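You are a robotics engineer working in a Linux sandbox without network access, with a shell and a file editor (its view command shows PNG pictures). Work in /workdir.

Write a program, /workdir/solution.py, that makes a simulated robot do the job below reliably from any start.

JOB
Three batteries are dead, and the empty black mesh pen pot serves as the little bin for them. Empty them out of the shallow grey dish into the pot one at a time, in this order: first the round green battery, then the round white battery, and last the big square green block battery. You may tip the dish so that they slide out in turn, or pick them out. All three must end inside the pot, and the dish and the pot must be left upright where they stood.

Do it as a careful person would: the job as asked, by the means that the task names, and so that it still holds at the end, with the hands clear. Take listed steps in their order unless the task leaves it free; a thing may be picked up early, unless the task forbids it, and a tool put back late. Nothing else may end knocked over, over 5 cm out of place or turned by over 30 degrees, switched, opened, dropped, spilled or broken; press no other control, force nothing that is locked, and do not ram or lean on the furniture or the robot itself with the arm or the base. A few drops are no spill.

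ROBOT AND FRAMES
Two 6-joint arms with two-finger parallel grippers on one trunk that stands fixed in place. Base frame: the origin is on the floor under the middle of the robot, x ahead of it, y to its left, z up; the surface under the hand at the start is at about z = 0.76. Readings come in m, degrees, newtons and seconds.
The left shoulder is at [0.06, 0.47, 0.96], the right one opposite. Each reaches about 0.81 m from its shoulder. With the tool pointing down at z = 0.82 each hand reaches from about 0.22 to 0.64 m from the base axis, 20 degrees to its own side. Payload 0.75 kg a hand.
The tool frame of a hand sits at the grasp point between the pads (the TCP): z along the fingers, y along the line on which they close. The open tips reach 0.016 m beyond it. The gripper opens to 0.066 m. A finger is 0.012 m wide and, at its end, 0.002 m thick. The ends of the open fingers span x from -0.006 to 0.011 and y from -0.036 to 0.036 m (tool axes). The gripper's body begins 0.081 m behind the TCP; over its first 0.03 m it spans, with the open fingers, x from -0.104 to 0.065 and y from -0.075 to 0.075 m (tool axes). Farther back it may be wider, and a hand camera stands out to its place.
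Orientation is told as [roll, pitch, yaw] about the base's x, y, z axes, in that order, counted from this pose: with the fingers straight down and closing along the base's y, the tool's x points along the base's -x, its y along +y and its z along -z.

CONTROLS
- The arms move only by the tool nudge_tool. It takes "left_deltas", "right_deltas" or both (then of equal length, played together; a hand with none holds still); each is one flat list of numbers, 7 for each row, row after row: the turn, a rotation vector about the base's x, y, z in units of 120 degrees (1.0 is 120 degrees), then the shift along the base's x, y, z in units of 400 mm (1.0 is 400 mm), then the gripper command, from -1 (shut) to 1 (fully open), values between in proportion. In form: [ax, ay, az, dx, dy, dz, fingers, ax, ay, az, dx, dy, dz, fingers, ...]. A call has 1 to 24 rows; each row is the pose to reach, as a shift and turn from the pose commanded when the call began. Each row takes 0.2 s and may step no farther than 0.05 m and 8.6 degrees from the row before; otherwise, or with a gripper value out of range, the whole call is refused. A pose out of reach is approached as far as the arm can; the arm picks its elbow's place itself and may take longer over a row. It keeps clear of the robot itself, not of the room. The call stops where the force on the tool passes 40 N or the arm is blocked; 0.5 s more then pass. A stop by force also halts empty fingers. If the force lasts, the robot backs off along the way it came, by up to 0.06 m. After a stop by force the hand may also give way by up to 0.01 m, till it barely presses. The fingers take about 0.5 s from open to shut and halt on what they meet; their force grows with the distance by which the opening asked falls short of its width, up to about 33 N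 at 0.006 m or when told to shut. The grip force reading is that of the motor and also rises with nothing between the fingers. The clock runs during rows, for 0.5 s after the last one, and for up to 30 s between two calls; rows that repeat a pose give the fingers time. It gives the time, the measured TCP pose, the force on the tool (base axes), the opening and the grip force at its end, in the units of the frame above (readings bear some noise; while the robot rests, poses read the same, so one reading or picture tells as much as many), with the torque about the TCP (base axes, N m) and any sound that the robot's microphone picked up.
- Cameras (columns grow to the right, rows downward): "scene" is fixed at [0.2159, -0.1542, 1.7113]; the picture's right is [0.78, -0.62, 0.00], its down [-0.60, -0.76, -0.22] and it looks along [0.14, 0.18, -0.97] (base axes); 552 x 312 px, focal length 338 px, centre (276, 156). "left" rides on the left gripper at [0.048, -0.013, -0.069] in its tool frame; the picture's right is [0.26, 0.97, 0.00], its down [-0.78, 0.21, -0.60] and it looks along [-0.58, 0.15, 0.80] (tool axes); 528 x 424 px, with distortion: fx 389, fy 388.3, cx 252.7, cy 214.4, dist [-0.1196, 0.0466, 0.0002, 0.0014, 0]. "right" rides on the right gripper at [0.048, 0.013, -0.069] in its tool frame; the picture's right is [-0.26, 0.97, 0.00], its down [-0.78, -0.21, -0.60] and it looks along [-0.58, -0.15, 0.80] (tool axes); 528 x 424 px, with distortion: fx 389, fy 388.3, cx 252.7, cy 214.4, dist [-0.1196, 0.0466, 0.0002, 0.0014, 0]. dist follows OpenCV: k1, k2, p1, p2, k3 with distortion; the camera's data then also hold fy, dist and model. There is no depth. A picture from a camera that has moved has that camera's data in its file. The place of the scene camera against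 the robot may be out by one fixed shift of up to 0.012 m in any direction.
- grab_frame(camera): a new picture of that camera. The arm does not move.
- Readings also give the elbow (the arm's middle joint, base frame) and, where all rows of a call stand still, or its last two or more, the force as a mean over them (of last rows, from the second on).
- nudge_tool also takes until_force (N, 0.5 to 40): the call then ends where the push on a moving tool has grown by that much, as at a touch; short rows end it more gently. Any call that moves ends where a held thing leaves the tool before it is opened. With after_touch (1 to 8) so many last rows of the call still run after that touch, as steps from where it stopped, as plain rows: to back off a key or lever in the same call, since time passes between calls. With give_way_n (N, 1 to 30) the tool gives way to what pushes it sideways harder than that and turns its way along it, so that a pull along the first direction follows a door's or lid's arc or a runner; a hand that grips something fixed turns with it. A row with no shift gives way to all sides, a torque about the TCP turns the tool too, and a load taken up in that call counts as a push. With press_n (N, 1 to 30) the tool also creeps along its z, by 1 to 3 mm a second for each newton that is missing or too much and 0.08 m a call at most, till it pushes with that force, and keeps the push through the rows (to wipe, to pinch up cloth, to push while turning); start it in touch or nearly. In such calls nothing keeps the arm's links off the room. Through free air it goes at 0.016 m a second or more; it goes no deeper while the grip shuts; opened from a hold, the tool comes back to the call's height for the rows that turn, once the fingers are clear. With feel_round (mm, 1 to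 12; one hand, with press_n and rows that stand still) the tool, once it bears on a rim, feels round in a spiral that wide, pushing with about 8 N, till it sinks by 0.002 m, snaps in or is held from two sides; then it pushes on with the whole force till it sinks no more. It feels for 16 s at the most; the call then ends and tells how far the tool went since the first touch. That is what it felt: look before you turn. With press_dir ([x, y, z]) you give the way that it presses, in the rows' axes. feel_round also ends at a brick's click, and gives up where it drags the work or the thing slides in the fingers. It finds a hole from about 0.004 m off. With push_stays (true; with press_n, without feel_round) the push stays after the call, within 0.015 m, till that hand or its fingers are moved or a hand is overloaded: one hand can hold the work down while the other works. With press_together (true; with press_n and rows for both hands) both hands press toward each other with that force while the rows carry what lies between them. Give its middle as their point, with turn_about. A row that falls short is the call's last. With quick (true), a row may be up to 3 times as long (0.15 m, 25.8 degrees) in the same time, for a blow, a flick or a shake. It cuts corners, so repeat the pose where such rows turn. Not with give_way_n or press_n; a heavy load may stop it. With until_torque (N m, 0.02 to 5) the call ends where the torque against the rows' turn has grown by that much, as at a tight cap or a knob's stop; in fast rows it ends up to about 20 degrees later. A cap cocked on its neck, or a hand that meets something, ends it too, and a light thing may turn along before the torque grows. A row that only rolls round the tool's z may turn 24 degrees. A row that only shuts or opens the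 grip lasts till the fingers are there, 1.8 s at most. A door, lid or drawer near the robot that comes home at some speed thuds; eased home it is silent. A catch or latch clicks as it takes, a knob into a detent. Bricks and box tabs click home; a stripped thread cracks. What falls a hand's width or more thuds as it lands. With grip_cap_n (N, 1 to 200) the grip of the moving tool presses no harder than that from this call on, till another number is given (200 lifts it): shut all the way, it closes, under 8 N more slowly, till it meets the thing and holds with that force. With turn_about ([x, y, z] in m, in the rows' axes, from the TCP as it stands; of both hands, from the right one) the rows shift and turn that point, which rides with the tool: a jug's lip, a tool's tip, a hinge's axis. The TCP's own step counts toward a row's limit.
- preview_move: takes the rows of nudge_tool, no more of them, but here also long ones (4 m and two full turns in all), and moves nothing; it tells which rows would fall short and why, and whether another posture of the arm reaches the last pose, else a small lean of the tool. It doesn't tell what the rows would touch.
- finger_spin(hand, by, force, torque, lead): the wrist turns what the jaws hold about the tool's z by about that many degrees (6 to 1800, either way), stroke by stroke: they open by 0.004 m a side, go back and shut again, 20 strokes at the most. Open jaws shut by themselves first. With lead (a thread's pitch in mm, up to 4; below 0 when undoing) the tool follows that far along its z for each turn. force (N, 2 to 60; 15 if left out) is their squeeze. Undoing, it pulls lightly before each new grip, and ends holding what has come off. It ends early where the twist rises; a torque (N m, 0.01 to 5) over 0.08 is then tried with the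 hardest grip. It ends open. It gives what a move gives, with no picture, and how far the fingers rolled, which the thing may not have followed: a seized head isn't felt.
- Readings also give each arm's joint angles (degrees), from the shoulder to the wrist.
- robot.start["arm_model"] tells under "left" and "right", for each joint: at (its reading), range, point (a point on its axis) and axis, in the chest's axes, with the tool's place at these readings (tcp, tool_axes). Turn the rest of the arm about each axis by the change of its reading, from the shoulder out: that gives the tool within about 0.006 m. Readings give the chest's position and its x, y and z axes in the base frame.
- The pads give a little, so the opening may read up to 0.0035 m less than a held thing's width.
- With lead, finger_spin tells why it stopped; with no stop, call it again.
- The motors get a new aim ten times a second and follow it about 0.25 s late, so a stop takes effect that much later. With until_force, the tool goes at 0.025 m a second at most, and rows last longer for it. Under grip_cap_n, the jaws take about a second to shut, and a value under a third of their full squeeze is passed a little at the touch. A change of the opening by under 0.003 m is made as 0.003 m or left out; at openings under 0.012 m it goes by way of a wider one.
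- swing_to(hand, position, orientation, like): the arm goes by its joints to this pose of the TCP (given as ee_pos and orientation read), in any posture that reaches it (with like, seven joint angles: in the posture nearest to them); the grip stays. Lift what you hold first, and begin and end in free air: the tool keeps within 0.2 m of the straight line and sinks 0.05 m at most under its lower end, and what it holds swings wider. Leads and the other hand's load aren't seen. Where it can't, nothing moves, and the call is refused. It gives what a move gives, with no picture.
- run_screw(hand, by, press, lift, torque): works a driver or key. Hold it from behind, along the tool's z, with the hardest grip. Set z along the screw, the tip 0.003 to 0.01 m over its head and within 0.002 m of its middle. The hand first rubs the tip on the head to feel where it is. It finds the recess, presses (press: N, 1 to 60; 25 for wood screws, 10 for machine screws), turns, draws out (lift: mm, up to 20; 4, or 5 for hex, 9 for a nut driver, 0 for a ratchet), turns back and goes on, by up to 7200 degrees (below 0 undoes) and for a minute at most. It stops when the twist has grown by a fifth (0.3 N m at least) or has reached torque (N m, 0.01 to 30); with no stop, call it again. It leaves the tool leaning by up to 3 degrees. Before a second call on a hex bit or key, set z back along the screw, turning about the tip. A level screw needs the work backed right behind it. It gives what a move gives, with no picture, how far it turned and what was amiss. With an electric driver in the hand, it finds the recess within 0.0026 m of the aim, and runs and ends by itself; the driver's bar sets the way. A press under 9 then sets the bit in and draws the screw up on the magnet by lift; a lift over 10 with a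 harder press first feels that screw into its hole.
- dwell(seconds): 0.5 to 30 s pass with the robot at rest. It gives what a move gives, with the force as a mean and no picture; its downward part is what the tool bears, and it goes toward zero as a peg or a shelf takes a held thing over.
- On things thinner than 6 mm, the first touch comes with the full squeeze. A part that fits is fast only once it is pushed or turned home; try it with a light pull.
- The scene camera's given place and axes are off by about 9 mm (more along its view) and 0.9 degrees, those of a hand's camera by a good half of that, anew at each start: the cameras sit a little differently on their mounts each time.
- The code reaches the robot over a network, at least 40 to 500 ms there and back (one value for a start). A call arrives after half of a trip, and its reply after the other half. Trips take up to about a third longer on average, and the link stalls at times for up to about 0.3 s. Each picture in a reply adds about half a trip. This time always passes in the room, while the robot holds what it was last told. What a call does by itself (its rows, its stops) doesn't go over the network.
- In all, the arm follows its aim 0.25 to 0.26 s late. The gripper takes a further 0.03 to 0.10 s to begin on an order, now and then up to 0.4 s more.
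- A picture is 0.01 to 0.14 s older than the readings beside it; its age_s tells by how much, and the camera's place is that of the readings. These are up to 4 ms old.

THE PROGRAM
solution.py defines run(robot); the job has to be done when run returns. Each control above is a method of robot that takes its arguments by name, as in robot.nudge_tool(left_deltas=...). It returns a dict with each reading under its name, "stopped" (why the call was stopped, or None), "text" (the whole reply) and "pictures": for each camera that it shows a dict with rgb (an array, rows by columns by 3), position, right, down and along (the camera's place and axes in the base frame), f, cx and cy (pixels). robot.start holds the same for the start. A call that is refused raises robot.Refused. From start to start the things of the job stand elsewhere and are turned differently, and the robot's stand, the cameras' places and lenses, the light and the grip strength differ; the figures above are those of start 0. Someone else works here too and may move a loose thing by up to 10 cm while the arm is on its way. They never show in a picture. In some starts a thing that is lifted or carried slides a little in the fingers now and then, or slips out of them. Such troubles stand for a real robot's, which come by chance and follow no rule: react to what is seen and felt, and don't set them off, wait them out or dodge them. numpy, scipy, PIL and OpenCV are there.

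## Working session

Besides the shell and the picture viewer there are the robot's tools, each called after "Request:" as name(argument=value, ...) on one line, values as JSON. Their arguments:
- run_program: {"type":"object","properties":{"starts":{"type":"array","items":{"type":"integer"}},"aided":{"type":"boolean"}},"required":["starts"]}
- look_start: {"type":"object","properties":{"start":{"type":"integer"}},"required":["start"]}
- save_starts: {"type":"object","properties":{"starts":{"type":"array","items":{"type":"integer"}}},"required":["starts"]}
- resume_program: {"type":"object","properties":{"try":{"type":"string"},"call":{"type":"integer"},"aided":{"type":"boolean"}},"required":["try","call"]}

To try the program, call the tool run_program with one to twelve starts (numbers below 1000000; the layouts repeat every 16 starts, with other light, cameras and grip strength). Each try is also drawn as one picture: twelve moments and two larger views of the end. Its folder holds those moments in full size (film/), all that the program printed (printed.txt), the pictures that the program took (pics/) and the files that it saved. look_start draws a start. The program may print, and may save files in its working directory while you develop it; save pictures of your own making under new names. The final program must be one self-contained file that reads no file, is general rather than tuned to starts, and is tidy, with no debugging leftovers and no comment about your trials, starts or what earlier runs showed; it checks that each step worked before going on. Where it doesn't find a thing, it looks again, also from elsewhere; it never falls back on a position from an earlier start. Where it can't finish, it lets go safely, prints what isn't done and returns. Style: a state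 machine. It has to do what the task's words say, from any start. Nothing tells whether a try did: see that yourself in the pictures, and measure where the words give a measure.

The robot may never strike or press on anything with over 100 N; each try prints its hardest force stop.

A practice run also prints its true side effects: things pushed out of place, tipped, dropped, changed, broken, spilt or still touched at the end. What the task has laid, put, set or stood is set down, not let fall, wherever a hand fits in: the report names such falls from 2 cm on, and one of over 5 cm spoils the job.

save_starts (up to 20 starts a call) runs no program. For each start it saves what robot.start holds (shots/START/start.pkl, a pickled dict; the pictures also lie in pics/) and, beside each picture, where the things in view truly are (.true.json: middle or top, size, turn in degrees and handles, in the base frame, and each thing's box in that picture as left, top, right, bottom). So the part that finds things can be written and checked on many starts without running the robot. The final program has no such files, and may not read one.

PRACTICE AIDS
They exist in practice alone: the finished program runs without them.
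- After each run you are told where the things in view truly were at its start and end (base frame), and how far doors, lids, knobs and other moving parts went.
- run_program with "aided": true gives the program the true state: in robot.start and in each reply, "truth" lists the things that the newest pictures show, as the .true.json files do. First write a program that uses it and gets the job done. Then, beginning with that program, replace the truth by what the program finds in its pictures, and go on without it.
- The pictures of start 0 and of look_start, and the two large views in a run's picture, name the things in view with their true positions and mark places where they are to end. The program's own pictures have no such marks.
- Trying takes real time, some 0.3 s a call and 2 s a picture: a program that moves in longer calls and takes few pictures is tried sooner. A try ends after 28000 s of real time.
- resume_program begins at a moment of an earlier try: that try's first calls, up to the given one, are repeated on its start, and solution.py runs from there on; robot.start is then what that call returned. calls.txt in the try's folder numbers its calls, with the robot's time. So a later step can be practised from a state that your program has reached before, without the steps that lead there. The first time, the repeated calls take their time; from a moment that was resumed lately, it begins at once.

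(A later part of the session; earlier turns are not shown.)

View /workdir/viz/b.png

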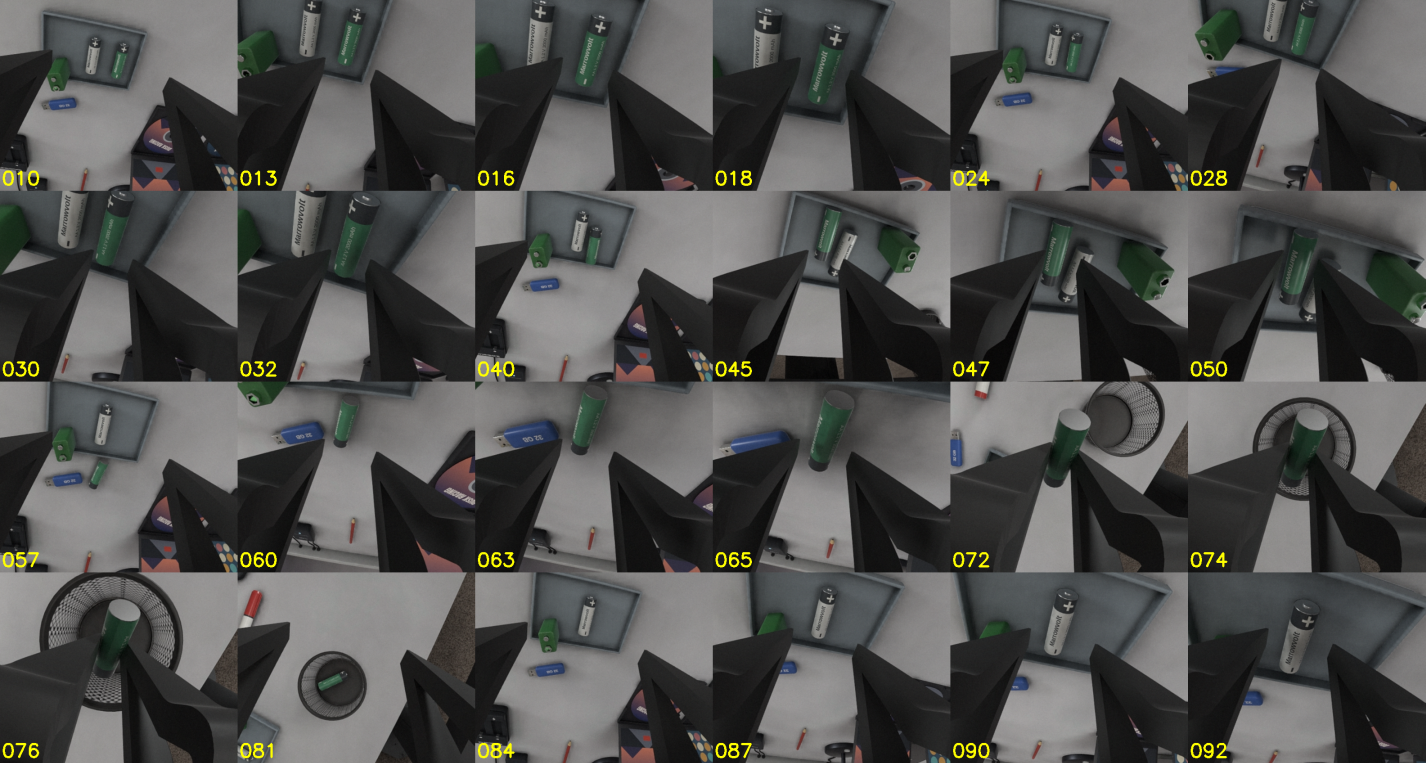

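Request:
run_program(starts=[31008,32017,33026,34035,35044,36053,37062,38071,39084,40093,41102,42111])

```text
start 31008: the program ran to its end; ended at 117 s after 70 calls; force stops 0; side effects: none; picture: runs/025_start31008/film.png
truly, at the start (base frame, m): green rechargeable battery middle [0.469, 0.19, 0.77], turned -90.0 degrees; pen pot middle [0.386, -0.158, 0.809], turned -106.0 degrees; white rechargeable battery middle [0.469, 0.153, 0.77], turned -90.0 degrees; block battery middle [0.47, 0.112, 0.787], turned -90.0 degrees; battery dish middle [0.47, 0.15, 0.766], turned -90.0 degrees; usb stick middle [0.57, 0.11, 0.764], turned -70.0 degrees; marker pen middle [0.565, -0.05, 0.769], turned -82.0 degrees; racing game disc middle [0.61, 0.335, 0.764], turned -113.0 degrees
truly, at the end (base frame, m): green rechargeable battery middle [0.407, -0.167, 0.771], turned -3.0 degrees; pen pot middle [0.388, -0.166, 0.809], turned -107.0 degrees; white rechargeable battery middle [0.377, -0.151, 0.771], turned -53.0 degrees; block battery middle [0.397, -0.161, 0.787], turned 28.0 degrees; mug middle [0.58, -0.43, 0.807], turned -120.0 degrees
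truly, parts that move: racing game case lid turns from 0 (shut) to 115 (open) degrees: 115 at the start, 115 to 115 on the way, 115 at the end; puzzle game case lid turns from 0 (shut) to 115 (open) degrees: 108 at the start, 108 to 108 on the way, 108 at the end; microphone talk button slides from 0 (shut) to 1 (open) mm: -0 at the start, -0 to -0 on the way, -0 at the end
The round green battery is in the pot.
The round white battery is in the pot.
The green block battery is in the pot.

start 32017: the program ran to its end; ended at 131 s after 72 calls; force stops 0; side effects: none; picture: runs/025_start32017/film.png
truly, at the start (base frame, m): green rechargeable battery middle [0.419, 0.142, 0.77], turned -90.0 degrees; pen pot middle [0.389, -0.049, 0.809], turned 108.0 degrees; white rechargeable battery middle [0.419, 0.105, 0.77], turned -90.0 degrees; block battery middle [0.412, 0.047, 0.787], turned 177.0 degrees; battery dish middle [0.42, 0.099, 0.766], turned -90.0 degrees; marker pen middle [0.515, -0.1, 0.769], turned -82.0 degrees; racing game disc middle [0.56, 0.285, 0.764], turned -113.0 degrees; usb stick middle [0.52, 0.06, 0.764], turned -70.0 degrees; racing game case middle [0.564, 0.285, 0.764], turned -93.0 degrees; racing game case lid middle [0.659, 0.28, 0.83], turned to 115.0 degrees (shut 0.0, open 115.0); puzzle game disc middle [0.552, 0.432, 0.764], turned -84.0 degrees; puzzle game case middle [0.556, 0.432, 0.764], turned -89.0 degrees; puzzle game case lid middle [0.643, 0.433, 0.833], turned to 108.0 degrees (shut 0.0, open 115.0)
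truly, at the end (base frame, m): green rechargeable battery middle [0.396, -0.053, 0.771], turned -175.0 degrees; pen pot middle [0.39, -0.049, 0.809], turned 108.0 degrees; white rechargeable battery middle [0.409, -0.047, 0.771], turned 5.0 degrees; block battery middle [0.38, -0.057, 0.781], turned 48.0 degrees; mug middle [0.53, -0.48, 0.807], turned -120.0 degrees; puzzle game disc middle [0.552, 0.432, 0.764], turned -84.0 degrees
truly, parts that move: racing game case lid turns from 0 (shut) to 115 (open) degrees: 115 at the start, 115 to 115 on the way, 115 at the end; puzzle game case lid turns from 0 (shut) to 115 (open) degrees: 108 at the start, 108 to 108 on the way, 108 at the end; microphone talk button slides from 0 (shut) to 1 (open) mm: -0 at the start, -0 to -0 on the way, -0 at the end
The round green battery is in the pot.
The round white battery is in the pot.
The green block battery is in the pot.

start 33026: the program ran to its end; ended at 99 s after 71 calls; force stops 0; side effects: none; picture: runs/025_start33026/film.png
truly, at the start (base frame, m): green rechargeable battery middle [0.469, 0.09, 0.77], turned -90.0 degrees; pen pot middle [0.357, -0.097, 0.809], turned 138.0 degrees; white rechargeable battery middle [0.469, 0.053, 0.77], turned -90.0 degrees; block battery middle [0.488, -0.001, 0.787], turned 171.0 degrees; battery dish middle [0.47, 0.05, 0.766], turned -90.0 degrees; marker pen middle [0.565, -0.15, 0.769], turned -82.0 degrees; racing game disc middle [0.61, 0.235, 0.764], turned -113.0 degrees; racing game case middle [0.614, 0.235, 0.764], turned -93.0 degrees; usb stick middle [0.57, 0.01, 0.764], turned -70.0 degrees; racing game case lid middle [0.709, 0.23, 0.83], turned to 115.0 degrees (shut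 0.0, open 115.0); puzzle game disc middle [0.602, 0.382, 0.764], turned -84.0 degrees; puzzle game case middle [0.606, 0.382, 0.764], turned -89.0 degrees; puzzle game case lid middle [0.693, 0.384, 0.833], turned to 108.0 degrees (shut 0.0, open 115.0)
truly, at the end (base frame, m): green rechargeable battery middle [0.361, -0.117, 0.79], turned 15.0 degrees; pen pot middle [0.357, -0.098, 0.809], turned 138.0 degrees; white rechargeable battery middle [0.36, -0.101, 0.79], turned 27.0 degrees; block battery middle [0.357, -0.084, 0.79], turned -167.0 degrees
truly, parts that move: racing game case lid turns from 0 (shut) to 115 (open) degrees: 115 at the start, 115 to 115 on the way, 115 at the end; puzzle game case lid turns from 0 (shut) to 115 (open) degrees: 108 at the start, 108 to 108 on the way, 108 at the end; microphone talk button slides from 0 (shut) to 1 (open) mm: -0 at the start, -0 to -0 on the way, -0 at the end
The round green battery is in the pot.
The round white battery is in the pot.
The green block battery is in the pot.

start 34035: the program ran to its end; ended at 109 s after 74 calls; force stops 0; side effects: none; picture: runs/025_start34035/film.png
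truly, at the start (base frame, m): green rechargeable battery middle [0.469, 0.09, 0.77], turned -90.0 degrees; pen pot middle [0.404, -0.116, 0.809], turned -134.0 degrees; white rechargeable battery middle [0.469, 0.053, 0.77], turned -90.0 degrees; block battery middle [0.484, 0.009, 0.787], turned -153.0 degrees; battery dish middle [0.47, 0.05, 0.766], turned -90.0 degrees; racing game disc middle [0.61, 0.235, 0.764], turned -113.0 degrees; racing game case middle [0.614, 0.235, 0.764], turned -93.0 degrees; usb stick middle [0.57, 0.01, 0.764], turned -70.0 degrees; racing game case lid middle [0.709, 0.23, 0.83], turned to 115.0 degrees (shut 0.0, open 115.0); puzzle game disc middle [0.602, 0.382, 0.764], turned -84.0 degrees; puzzle game case middle [0.606, 0.382, 0.764], turned -89.0 degrees; puzzle game case lid middle [0.693, 0.384, 0.833], turned to 108.0 degrees (shut 0.0, open 115.0); marker pen middle [0.565, -0.15, 0.769], turned -82.0 degrees
truly, at the end (base frame, m): green rechargeable battery middle [0.421, -0.125, 0.771], turned 170.0 degrees; pen pot middle [0.41, -0.123, 0.809], turned -134.0 degrees; white rechargeable battery middle [0.394, -0.13, 0.771], turned 22.0 degrees; block battery middle [0.426, -0.12, 0.791], turned 170.0 degrees
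truly, parts that move: racing game case lid turns from 0 (shut) to 115 (open) degrees: 115 at the start, 115 to 115 on the way, 115 at the end; puzzle game case lid turns from 0 (shut) to 115 (open) degrees: 108 at the start, 108 to 108 on the way, 108 at the end; microphone talk button slides from 0 (shut) to 1 (open) mm: -0 at the start, -0 to -0 on the way, -0 at the end
The round green battery is in the pot.
The round white battery is in the pot.
The green block battery is in the pot.

start 35044: the program ran to its end; ended at 113 s after 73 calls; force stops 0; side effects: none; picture: runs/025_start35044/film.png
truly, at the start (base frame, m): green rechargeable battery middle [0.469, 0.09, 0.77], turned -90.0 degrees; pen pot middle [0.357, -0.103, 0.809], turned 119.0 degrees; white rechargeable battery middle [0.469, 0.053, 0.77], turned -90.0 degrees; block battery middle [0.484, 0.012, 0.787], turned 39.0 degrees; battery dish middle [0.47, 0.05, 0.766], turned -90.0 degrees; marker pen middle [0.565, -0.15, 0.769], turned -82.0 degrees; usb stick middle [0.57, 0.01, 0.764], turned -70.0 degrees
truly, at the end (base frame, m): green rechargeable battery middle [0.358, -0.121, 0.771], turned 101.0 degrees; pen pot middle [0.355, -0.102, 0.809], turned 119.0 degrees; white rechargeable battery middle [0.369, -0.095, 0.778], turned 19.0 degrees; block battery middle [0.351, -0.089, 0.784], turned -84.0 degrees
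truly, parts that move: racing game case lid turns from 0 (shut) to 115 (open) degrees: 115 at the start, 115 to 115 on the way, 115 at the end; puzzle game case lid turns from 0 (shut) to 115 (open) degrees: 108 at the start, 108 to 108 on the way, 108 at the end; microphone talk button slides from 0 (shut) to 1 (open) mm: -0 at the start, -0 to -0 on the way, -0 at the end
The round green battery is in the pot.
The round white battery is in the pot.
The green block battery is in the pot.

start 36053: the program ran to its end; ended at 116 s after 70 calls; force stops 0; side effects: none; picture: runs/025_start36053/film.png
truly, at the start (base frame, m): green rechargeable battery middle [0.469, 0.188, 0.77], turned -90.0 degrees; pen pot middle [0.369, -0.118, 0.809], turned 152.0 degrees; white rechargeable battery middle [0.469, 0.151, 0.77], turned -90.0 degrees; block battery middle [0.482, 0.102, 0.787], turned -90.0 degrees; battery dish middle [0.47, 0.15, 0.766], turned -90.0 degrees; usb stick middle [0.57, 0.11, 0.764], turned -70.0 degrees; marker pen middle [0.565, -0.05, 0.769], turned -82.0 degrees; racing game disc middle [0.61, 0.335, 0.764], turned -113.0 degrees; racing game case middle [0.614, 0.335, 0.764], turned -93.0 degrees; racing game case lid middle [0.709, 0.33, 0.83], turned to 115.0 degrees (shut 0.0, open 115.0)
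truly, at the end (base frame, m): green rechargeable battery middle [0.382, -0.117, 0.771], turned -26.0 degrees; pen pot middle [0.369, -0.118, 0.809], turned 152.0 degrees; white rechargeable battery middle [0.376, -0.097, 0.789], turned 28.0 degrees; block battery middle [0.357, -0.122, 0.777], turned 156.0 degrees
truly, parts that move: racing game case lid turns from 0 (shut) to 115 (open) degrees: 115 at the start, 115 to 115 on the way, 115 at the end; puzzle game case lid turns from 0 (shut) to 115 (open) degrees: 108 at the start, 108 to 108 on the way, 108 at the end; microphone talk button slides from 0 (shut) to 1 (open) mm: -0 at the start, -0 to -0 on the way, -0 at the end
The round green battery is in the pot.
The round white battery is in the pot.
The green block battery is in the pot.

start 37062: the program ran to its end; ended at 99 s after 72 calls; force stops 0; side effects: none; picture: runs/025_start37062/film.png
truly, at the start (base frame, m): green rechargeable battery middle [0.419, 0.14, 0.77], turned -90.0 degrees; pen pot middle [0.326, -0.145, 0.809], turned -171.0 degrees; white rechargeable battery middle [0.419, 0.103, 0.77], turned -90.0 degrees; block battery middle [0.446, 0.07, 0.787], turned -150.0 degrees; battery dish middle [0.42, 0.1, 0.766], turned -90.0 degrees; marker pen middle [0.515, -0.1, 0.769], turned -82.0 degrees; usb stick middle [0.52, 0.06, 0.764], turned -70.0 degrees; racing game disc middle [0.56, 0.285, 0.764], turned -113.0 degrees; racing game case middle [0.564, 0.285, 0.764], turned -93.0 degrees
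truly, at the end (base frame, m): green rechargeable battery middle [0.344, -0.138, 0.771], turned 20.0 degrees; pen pot middle [0.325, -0.145, 0.809], turned -171.0 degrees; white rechargeable battery middle [0.309, -0.154, 0.771], turned -151.0 degrees; block battery middle [0.327, -0.139, 0.779], turned -160.0 degrees; mug middle [0.53, -0.48, 0.807], turned -120.0 degrees
truly, parts that move: racing game case lid turns from 0 (shut) to 115 (open) degrees: 115 at the start, 115 to 115 on the way, 115 at the end; puzzle game case lid turns from 0 (shut) to 115 (open) degrees: 108 at the start, 108 to 108 on the way, 108 at the end; microphone talk button slides from 0 (shut) to 1 (open) mm: -0 at the start, -0 to -0 on the way, -0 at the end
The round green battery is in the pot.
The round white battery is in the pot.
The green block battery is in the pot.

start 38071: the program ran to its end; ended at 126 s after 71 calls; force stops 0; side effects: none; picture: runs/025_start38071/film.png
truly, at the start (base frame, m): green rechargeable battery middle [0.419, 0.14, 0.77], turned -90.0 degrees; pen pot middle [0.356, -0.197, 0.809], turned -97.0 degrees; white rechargeable battery middle [0.419, 0.103, 0.77], turned -90.0 degrees; block battery middle [0.42, 0.062, 0.787], turned -90.0 degrees; marker pen middle [0.515, -0.1, 0.769], turned -82.0 degrees; battery dish middle [0.42, 0.1, 0.766], turned -90.0 degrees; usb stick middle [0.52, 0.06, 0.764], turned -70.0 degrees; battery charger middle [0.67, -0.04, 0.773], turned -90.0 degrees; gamepad charging plate middle [0.64, -0.27, 0.766], turned -90.0 degrees; racing game disc middle [0.56, 0.285, 0.764], turned -113.0 degrees
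truly, at the end (base frame, m): green rechargeable battery middle [0.353, -0.185, 0.771], turned -84.0 degrees; pen pot middle [0.354, -0.204, 0.809], turned -96.0 degrees; white rechargeable battery middle [0.357, -0.206, 0.771], turned 77.0 degrees; block battery middle [0.35, -0.211, 0.785], turned 15.0 degrees; mug middle [0.53, -0.48, 0.807], turned -120.0 degrees; puzzle game disc middle [0.552, 0.432, 0.764], turned -84.0 degrees
truly, parts that move: puzzle game case lid turns from 0 (shut) to 115 (open) degrees: 108 at the start, 108 to 108 on the way, 108 at the end; racing game case lid turns from 0 (shut) to 115 (open) degrees: 115 at the start, 115 to 115 on the way, 115 at the end; microphone talk button slides from 0 (shut) to 1 (open) mm: -0 at the start, -0 to -0 on the way, -0 at the end
The round green battery is in the pot.
The round white battery is in the pot.
The green block battery is in the pot.

start 39084: the program ran to its end; ended at 96 s after 70 calls; force stops 0; side effects: none; picture: runs/025_start39084/film.png
truly, at the start (base frame, m): green rechargeable battery middle [0.469, 0.14, 0.77], turned -90.0 degrees; pen pot middle [0.368, -0.082, 0.809], turned 150.0 degrees; white rechargeable battery middle [0.469, 0.103, 0.77], turned -90.0 degrees; block battery middle [0.497, 0.063, 0.787], turned 16.0 degrees; battery dish middle [0.47, 0.1, 0.766], turned -90.0 degrees; marker pen middle [0.565, -0.1, 0.769], turned -82.0 degrees; usb stick middle [0.57, 0.06, 0.764], turned -70.0 degrees; racing game disc middle [0.61, 0.285, 0.764], turned -113.0 degrees; racing game case middle [0.614, 0.285, 0.764], turned -93.0 degrees; racing game case lid middle [0.709, 0.28, 0.83], turned to 115.0 degrees (shut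 0.0, open 115.0); puzzle game disc middle [0.602, 0.432, 0.764], turned -84.0 degrees; puzzle game case middle [0.606, 0.432, 0.764], turned -89.0 degrees; puzzle game case lid middle [0.693, 0.433, 0.833], turned to 108.0 degrees (shut 0.0, open 115.0)
truly, at the end (base frame, m): green rechargeable battery middle [0.381, -0.107, 0.789], turned 93.0 degrees; pen pot middle [0.368, -0.081, 0.809], turned 150.0 degrees; white rechargeable battery middle [0.354, -0.087, 0.771], turned 2.0 degrees; block battery middle [0.373, -0.077, 0.78], turned -17.0 degrees; mug middle [0.58, -0.48, 0.807], turned -120.0 degrees
truly, parts that move: racing game case lid turns from 0 (shut) to 115 (open) degrees: 115 at the start, 115 to 115 on the way, 115 at the end; puzzle game case lid turns from 0 (shut) to 115 (open) degrees: 108 at the start, 108 to 108 on the way, 108 at the end; microphone talk button slides from 0 (shut) to 1 (open) mm: -0 at the start, -0 to -0 on the way, -0 at the end
The round green battery is in the pot.
The round white battery is in the pot.
The green block battery is in the pot.

start 40093: the program ran to its end; ended at 99 s after 70 calls; force stops 0; side effects: none; picture: runs/025_start40093/film.png
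truly, at the start (base frame, m): green rechargeable battery middle [0.419, 0.14, 0.77], turned -90.0 degrees; pen pot middle [0.366, -0.135, 0.809], turned 179.0 degrees; white rechargeable battery middle [0.419, 0.103, 0.77], turned -90.0 degrees; block battery middle [0.445, 0.059, 0.787], turned -120.0 degrees; battery dish middle [0.42, 0.1, 0.766], turned -90.0 degrees; marker pen middle [0.515, -0.1, 0.769], turned -82.0 degrees; usb stick middle [0.52, 0.06, 0.764], turned -70.0 degrees; racing game disc middle [0.56, 0.285, 0.764], turned -113.0 degrees; racing game case middle [0.564, 0.285, 0.764], turned -93.0 degrees; racing game case lid middle [0.659, 0.28, 0.83], turned to 115.0 degrees (shut 0.0, open 115.0); gamepad charging plate middle [0.64, -0.27, 0.766], turned -90.0 degrees; battery charger middle [0.67, -0.04, 0.773], turned -90.0 degrees
truly, at the end (base frame, m): green rechargeable battery middle [0.352, -0.129, 0.771], turned 159.0 degrees; pen pot middle [0.366, -0.135, 0.809], turned 179.0 degrees; white rechargeable battery middle [0.383, -0.134, 0.771], turned -175.0 degrees; block battery middle [0.359, -0.147, 0.787], turned -109.0 degrees; mug middle [0.53, -0.48, 0.807], turned -120.0 degrees
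truly, parts that move: racing game case lid turns from 0 (shut) to 115 (open) degrees: 115 at the start, 115 to 115 on the way, 115 at the end; puzzle game case lid turns from 0 (shut) to 115 (open) degrees: 108 at the start, 108 to 108 on the way, 108 at the end; microphone talk button slides from 0 (shut) to 1 (open) mm: -0 at the start, -0 to -0 on the way, -0 at the end
The round green battery is in the pot.
The round white battery is in the pot.
The green block battery is in the pot.

start 41102: the program ran to its end; ended at 138 s after 84 calls; force stops 0; side effects: none; picture: runs/025_start41102/film.png
truly, at the start (base frame, m): green rechargeable battery middle [0.469, 0.09, 0.77], turned -90.0 degrees; pen pot middle [0.478, -0.099, 0.809], turned -75.0 degrees; white rechargeable battery middle [0.469, 0.053, 0.77], turned -90.0 degrees; block battery middle [0.486, 0.015, 0.787], turned 141.0 degrees; battery dish middle [0.47, 0.05, 0.766], turned -90.0 degrees; marker pen middle [0.565, -0.15, 0.769], turned -82.0 degrees; usb stick middle [0.57, 0.01, 0.764], turned -70.0 degrees
truly, at the end (base frame, m): green rechargeable battery middle [0.481, -0.122, 0.771], turned 92.0 degrees; pen pot middle [0.481, -0.102, 0.809], turned -73.0 degrees; white rechargeable battery middle [0.468, -0.091, 0.771], turned -38.0 degrees; block battery middle [0.486, -0.105, 0.791], turned 50.0 degrees
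truly, parts that move: racing game case lid turns from 0 (shut) to 115 (open) degrees: 115 at the start, 115 to 115 on the way, 115 at the end; puzzle game case lid turns from 0 (shut) to 115 (open) degrees: 108 at the start, 108 to 108 on the way, 108 at the end; microphone talk button slides from 0 (shut) to 1 (open) mm: -0 at the start, -0 to -0 on the way, -0 at the end
Setback: the battery slipped out of the fingers.
The round green battery is in the pot.
The round white battery is in the pot.
The green block battery is in the pot.

start 42111: the program ran to its end; ended at 97 s after 71 calls; force stops 0; side effects: none; picture: runs/025_start42111/film.png
truly, at the start (base frame, m): green rechargeable battery middle [0.469, 0.09, 0.77], turned -90.0 degrees; pen pot middle [0.445, -0.095, 0.809], turned -88.0 degrees; white rechargeable battery middle [0.469, 0.053, 0.77], turned -90.0 degrees; block battery middle [0.49, 0.01, 0.787], turned 69.0 degrees; battery dish middle [0.47, 0.05, 0.766], turned -90.0 degrees; marker pen middle [0.565, -0.15, 0.769], turned -82.0 degrees; usb stick middle [0.57, 0.01, 0.764], turned -70.0 degrees; racing game disc middle [0.61, 0.235, 0.764], turned -113.0 degrees; racing game case middle [0.614, 0.235, 0.764], turned -93.0 degrees; racing game case lid middle [0.709, 0.23, 0.83], turned to 115.0 degrees (shut 0.0, open 115.0)
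truly, at the end (base frame, m): green rechargeable battery middle [0.429, -0.094, 0.789], turned -73.0 degrees; pen pot middle [0.447, -0.101, 0.809], turned -87.0 degrees; white rechargeable battery middle [0.444, -0.102, 0.771], turned -29.0 degrees; block battery middle [0.448, -0.122, 0.799], turned 10.0 degrees
truly, parts that move: racing game case lid turns from 0 (shut) to 115 (open) degrees: 115 at the start, 115 to 115 on the way, 115 at the end; puzzle game case lid turns from 0 (shut) to 115 (open) degrees: 108 at the start, 108 to 108 on the way, 108 at the end; microphone talk button slides from 0 (shut) to 1 (open) mm: -0 at the start, -0 to -0 on the way, -0 at the end
The round green battery is in the pot.
The round white battery is in the pot.
The green block battery is in the pot.
```

```bash
cd /workdir; cmp solution.py bak3/solution_v3.py && echo same; python3 -m pyflakes solution.py 2>&1 | head -3; grep -n -E "open\(|pickle|truth|TRACE|imwrite|sleep|np\.load|\.json" solution.py; grep -n "#" solution.py; python3 - <<'E'
import ast,re
src=open('solution.py').read(); t=ast.parse(src)
names=set()
for n in ast.walk(t):
    if isinstance(n,(ast.FunctionDef,ast.ClassDef)): names.add(n.name)
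for n in t.body:
    if isinstance(n,ast.Assign):
        for x in ast.walk(n.targets[0]):
            if isinstance(x,ast.Name): names.add(x.id)
print('used once:',[n for n in sorted(names) if len(re.findall(r'\b'+n+r'\b',src))<2 and n.upper() not in src])
E
tail -8 solution.py
```

```text
same
python3.13: No module named pyflakes
26:# Distances from shoulder to wrist. Beyond the easy reach, joint friction reads almost as high as the force limit.
556:        # Against the wall, only a solid bright spot differs from the table that shows through the mesh.
609:        self.bias = np.zeros(6)  # the pose as read, less the pose as the camera sees it
611:        self.play = PLAY / 2  # how far the aims of shoulder and elbow must sink before these joints follow
612:        self.load = None  # corners of the held battery in the tool frame
894:        self.pot_view = None  # the last look into the pot before the present battery was taken
895:        self.seen = {}  # the batteries that the last look at the table showed
896:        self.glimpse = None  # where that look showed the present battery, if it takes a second look to be sure
897:        self.clutter = None  # points on other things near the present battery
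898:        self.places = []  # where the present battery is still to be looked for
901:        self.short_arm = None  # an arm that turned out not to reach the pot
902:        self.left_over_pot = False  # whether the present battery left the fingers over the pot's mouth
1086:        # The pads give a little, and the block's terminals add to its length.
used once: []
            self.arm.travel(self.arm.home)
        except (Interrupted, self.robot.Refused) as error:
            print(f"The arm could not be parked: {error}.")
        return State.END


def run(robot):
    Job(robot).run()
```

View /workdir/runs/025_start41102/film.png

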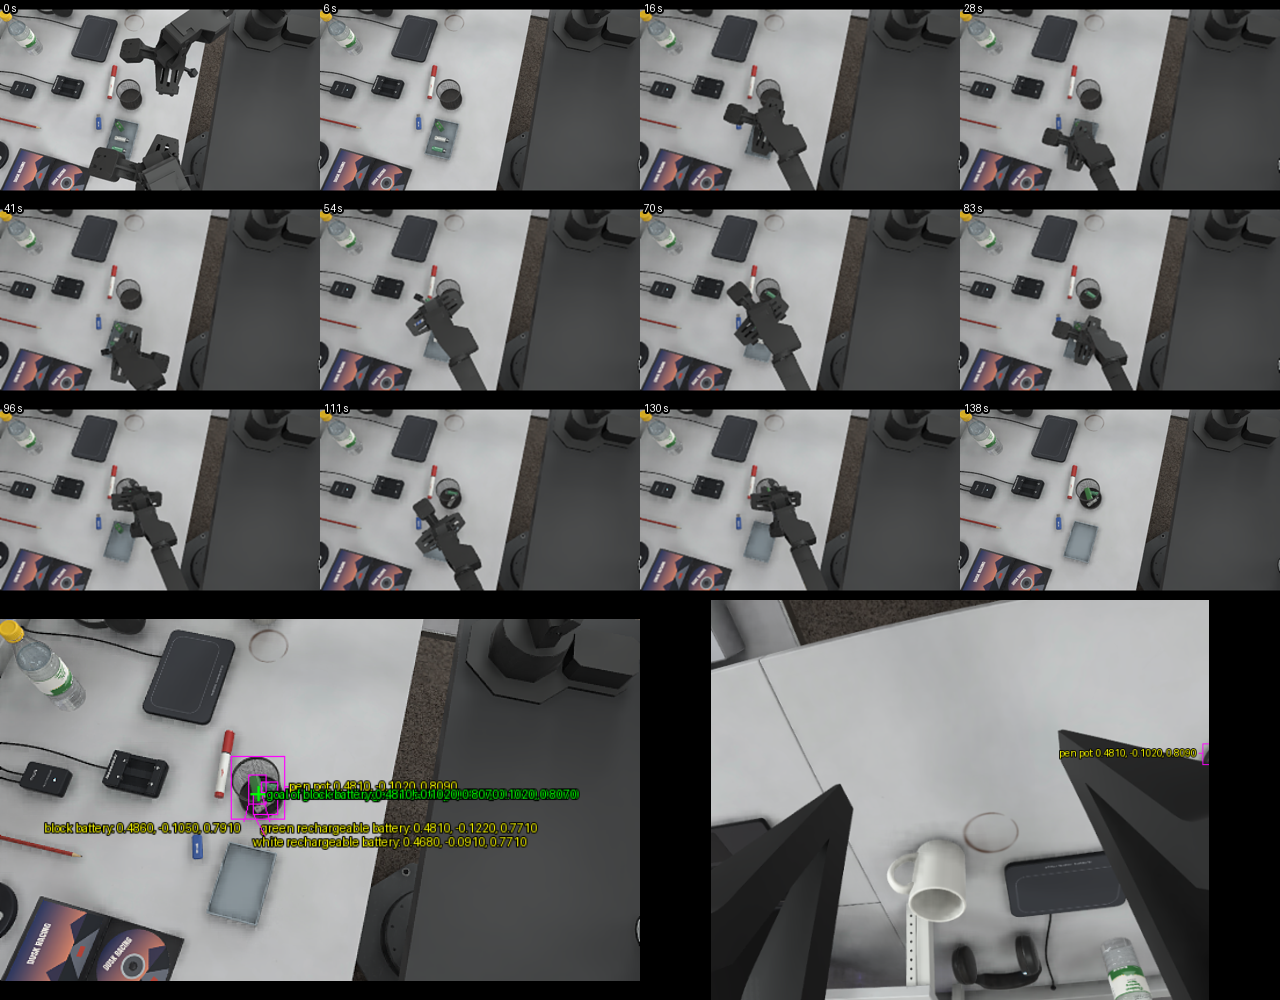

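```bash
cd /workdir; for d in runs/02[2-5]_*; do cmp -s $d/solution.py solution.py || echo differs $d; done; ls -d runs/02[2-5]_* | wc -l; grep -c Setback runs/02[2-5]_*/printed.txt | grep -v ':0'; cat runs/02[2-5]_*/printed.txt | sort | uniq -c
```

```text
48
runs/022_start406/printed.txt:1
runs/024_start15034/printed.txt:1
runs/024_start17052/printed.txt:4
runs/025_start41102/printed.txt:1
      7 Setback: the battery slipped out of the fingers.
     48 The green block battery is in the pot.
     48 The round green battery is in the pot.
     48 The round white battery is in the pot.
```

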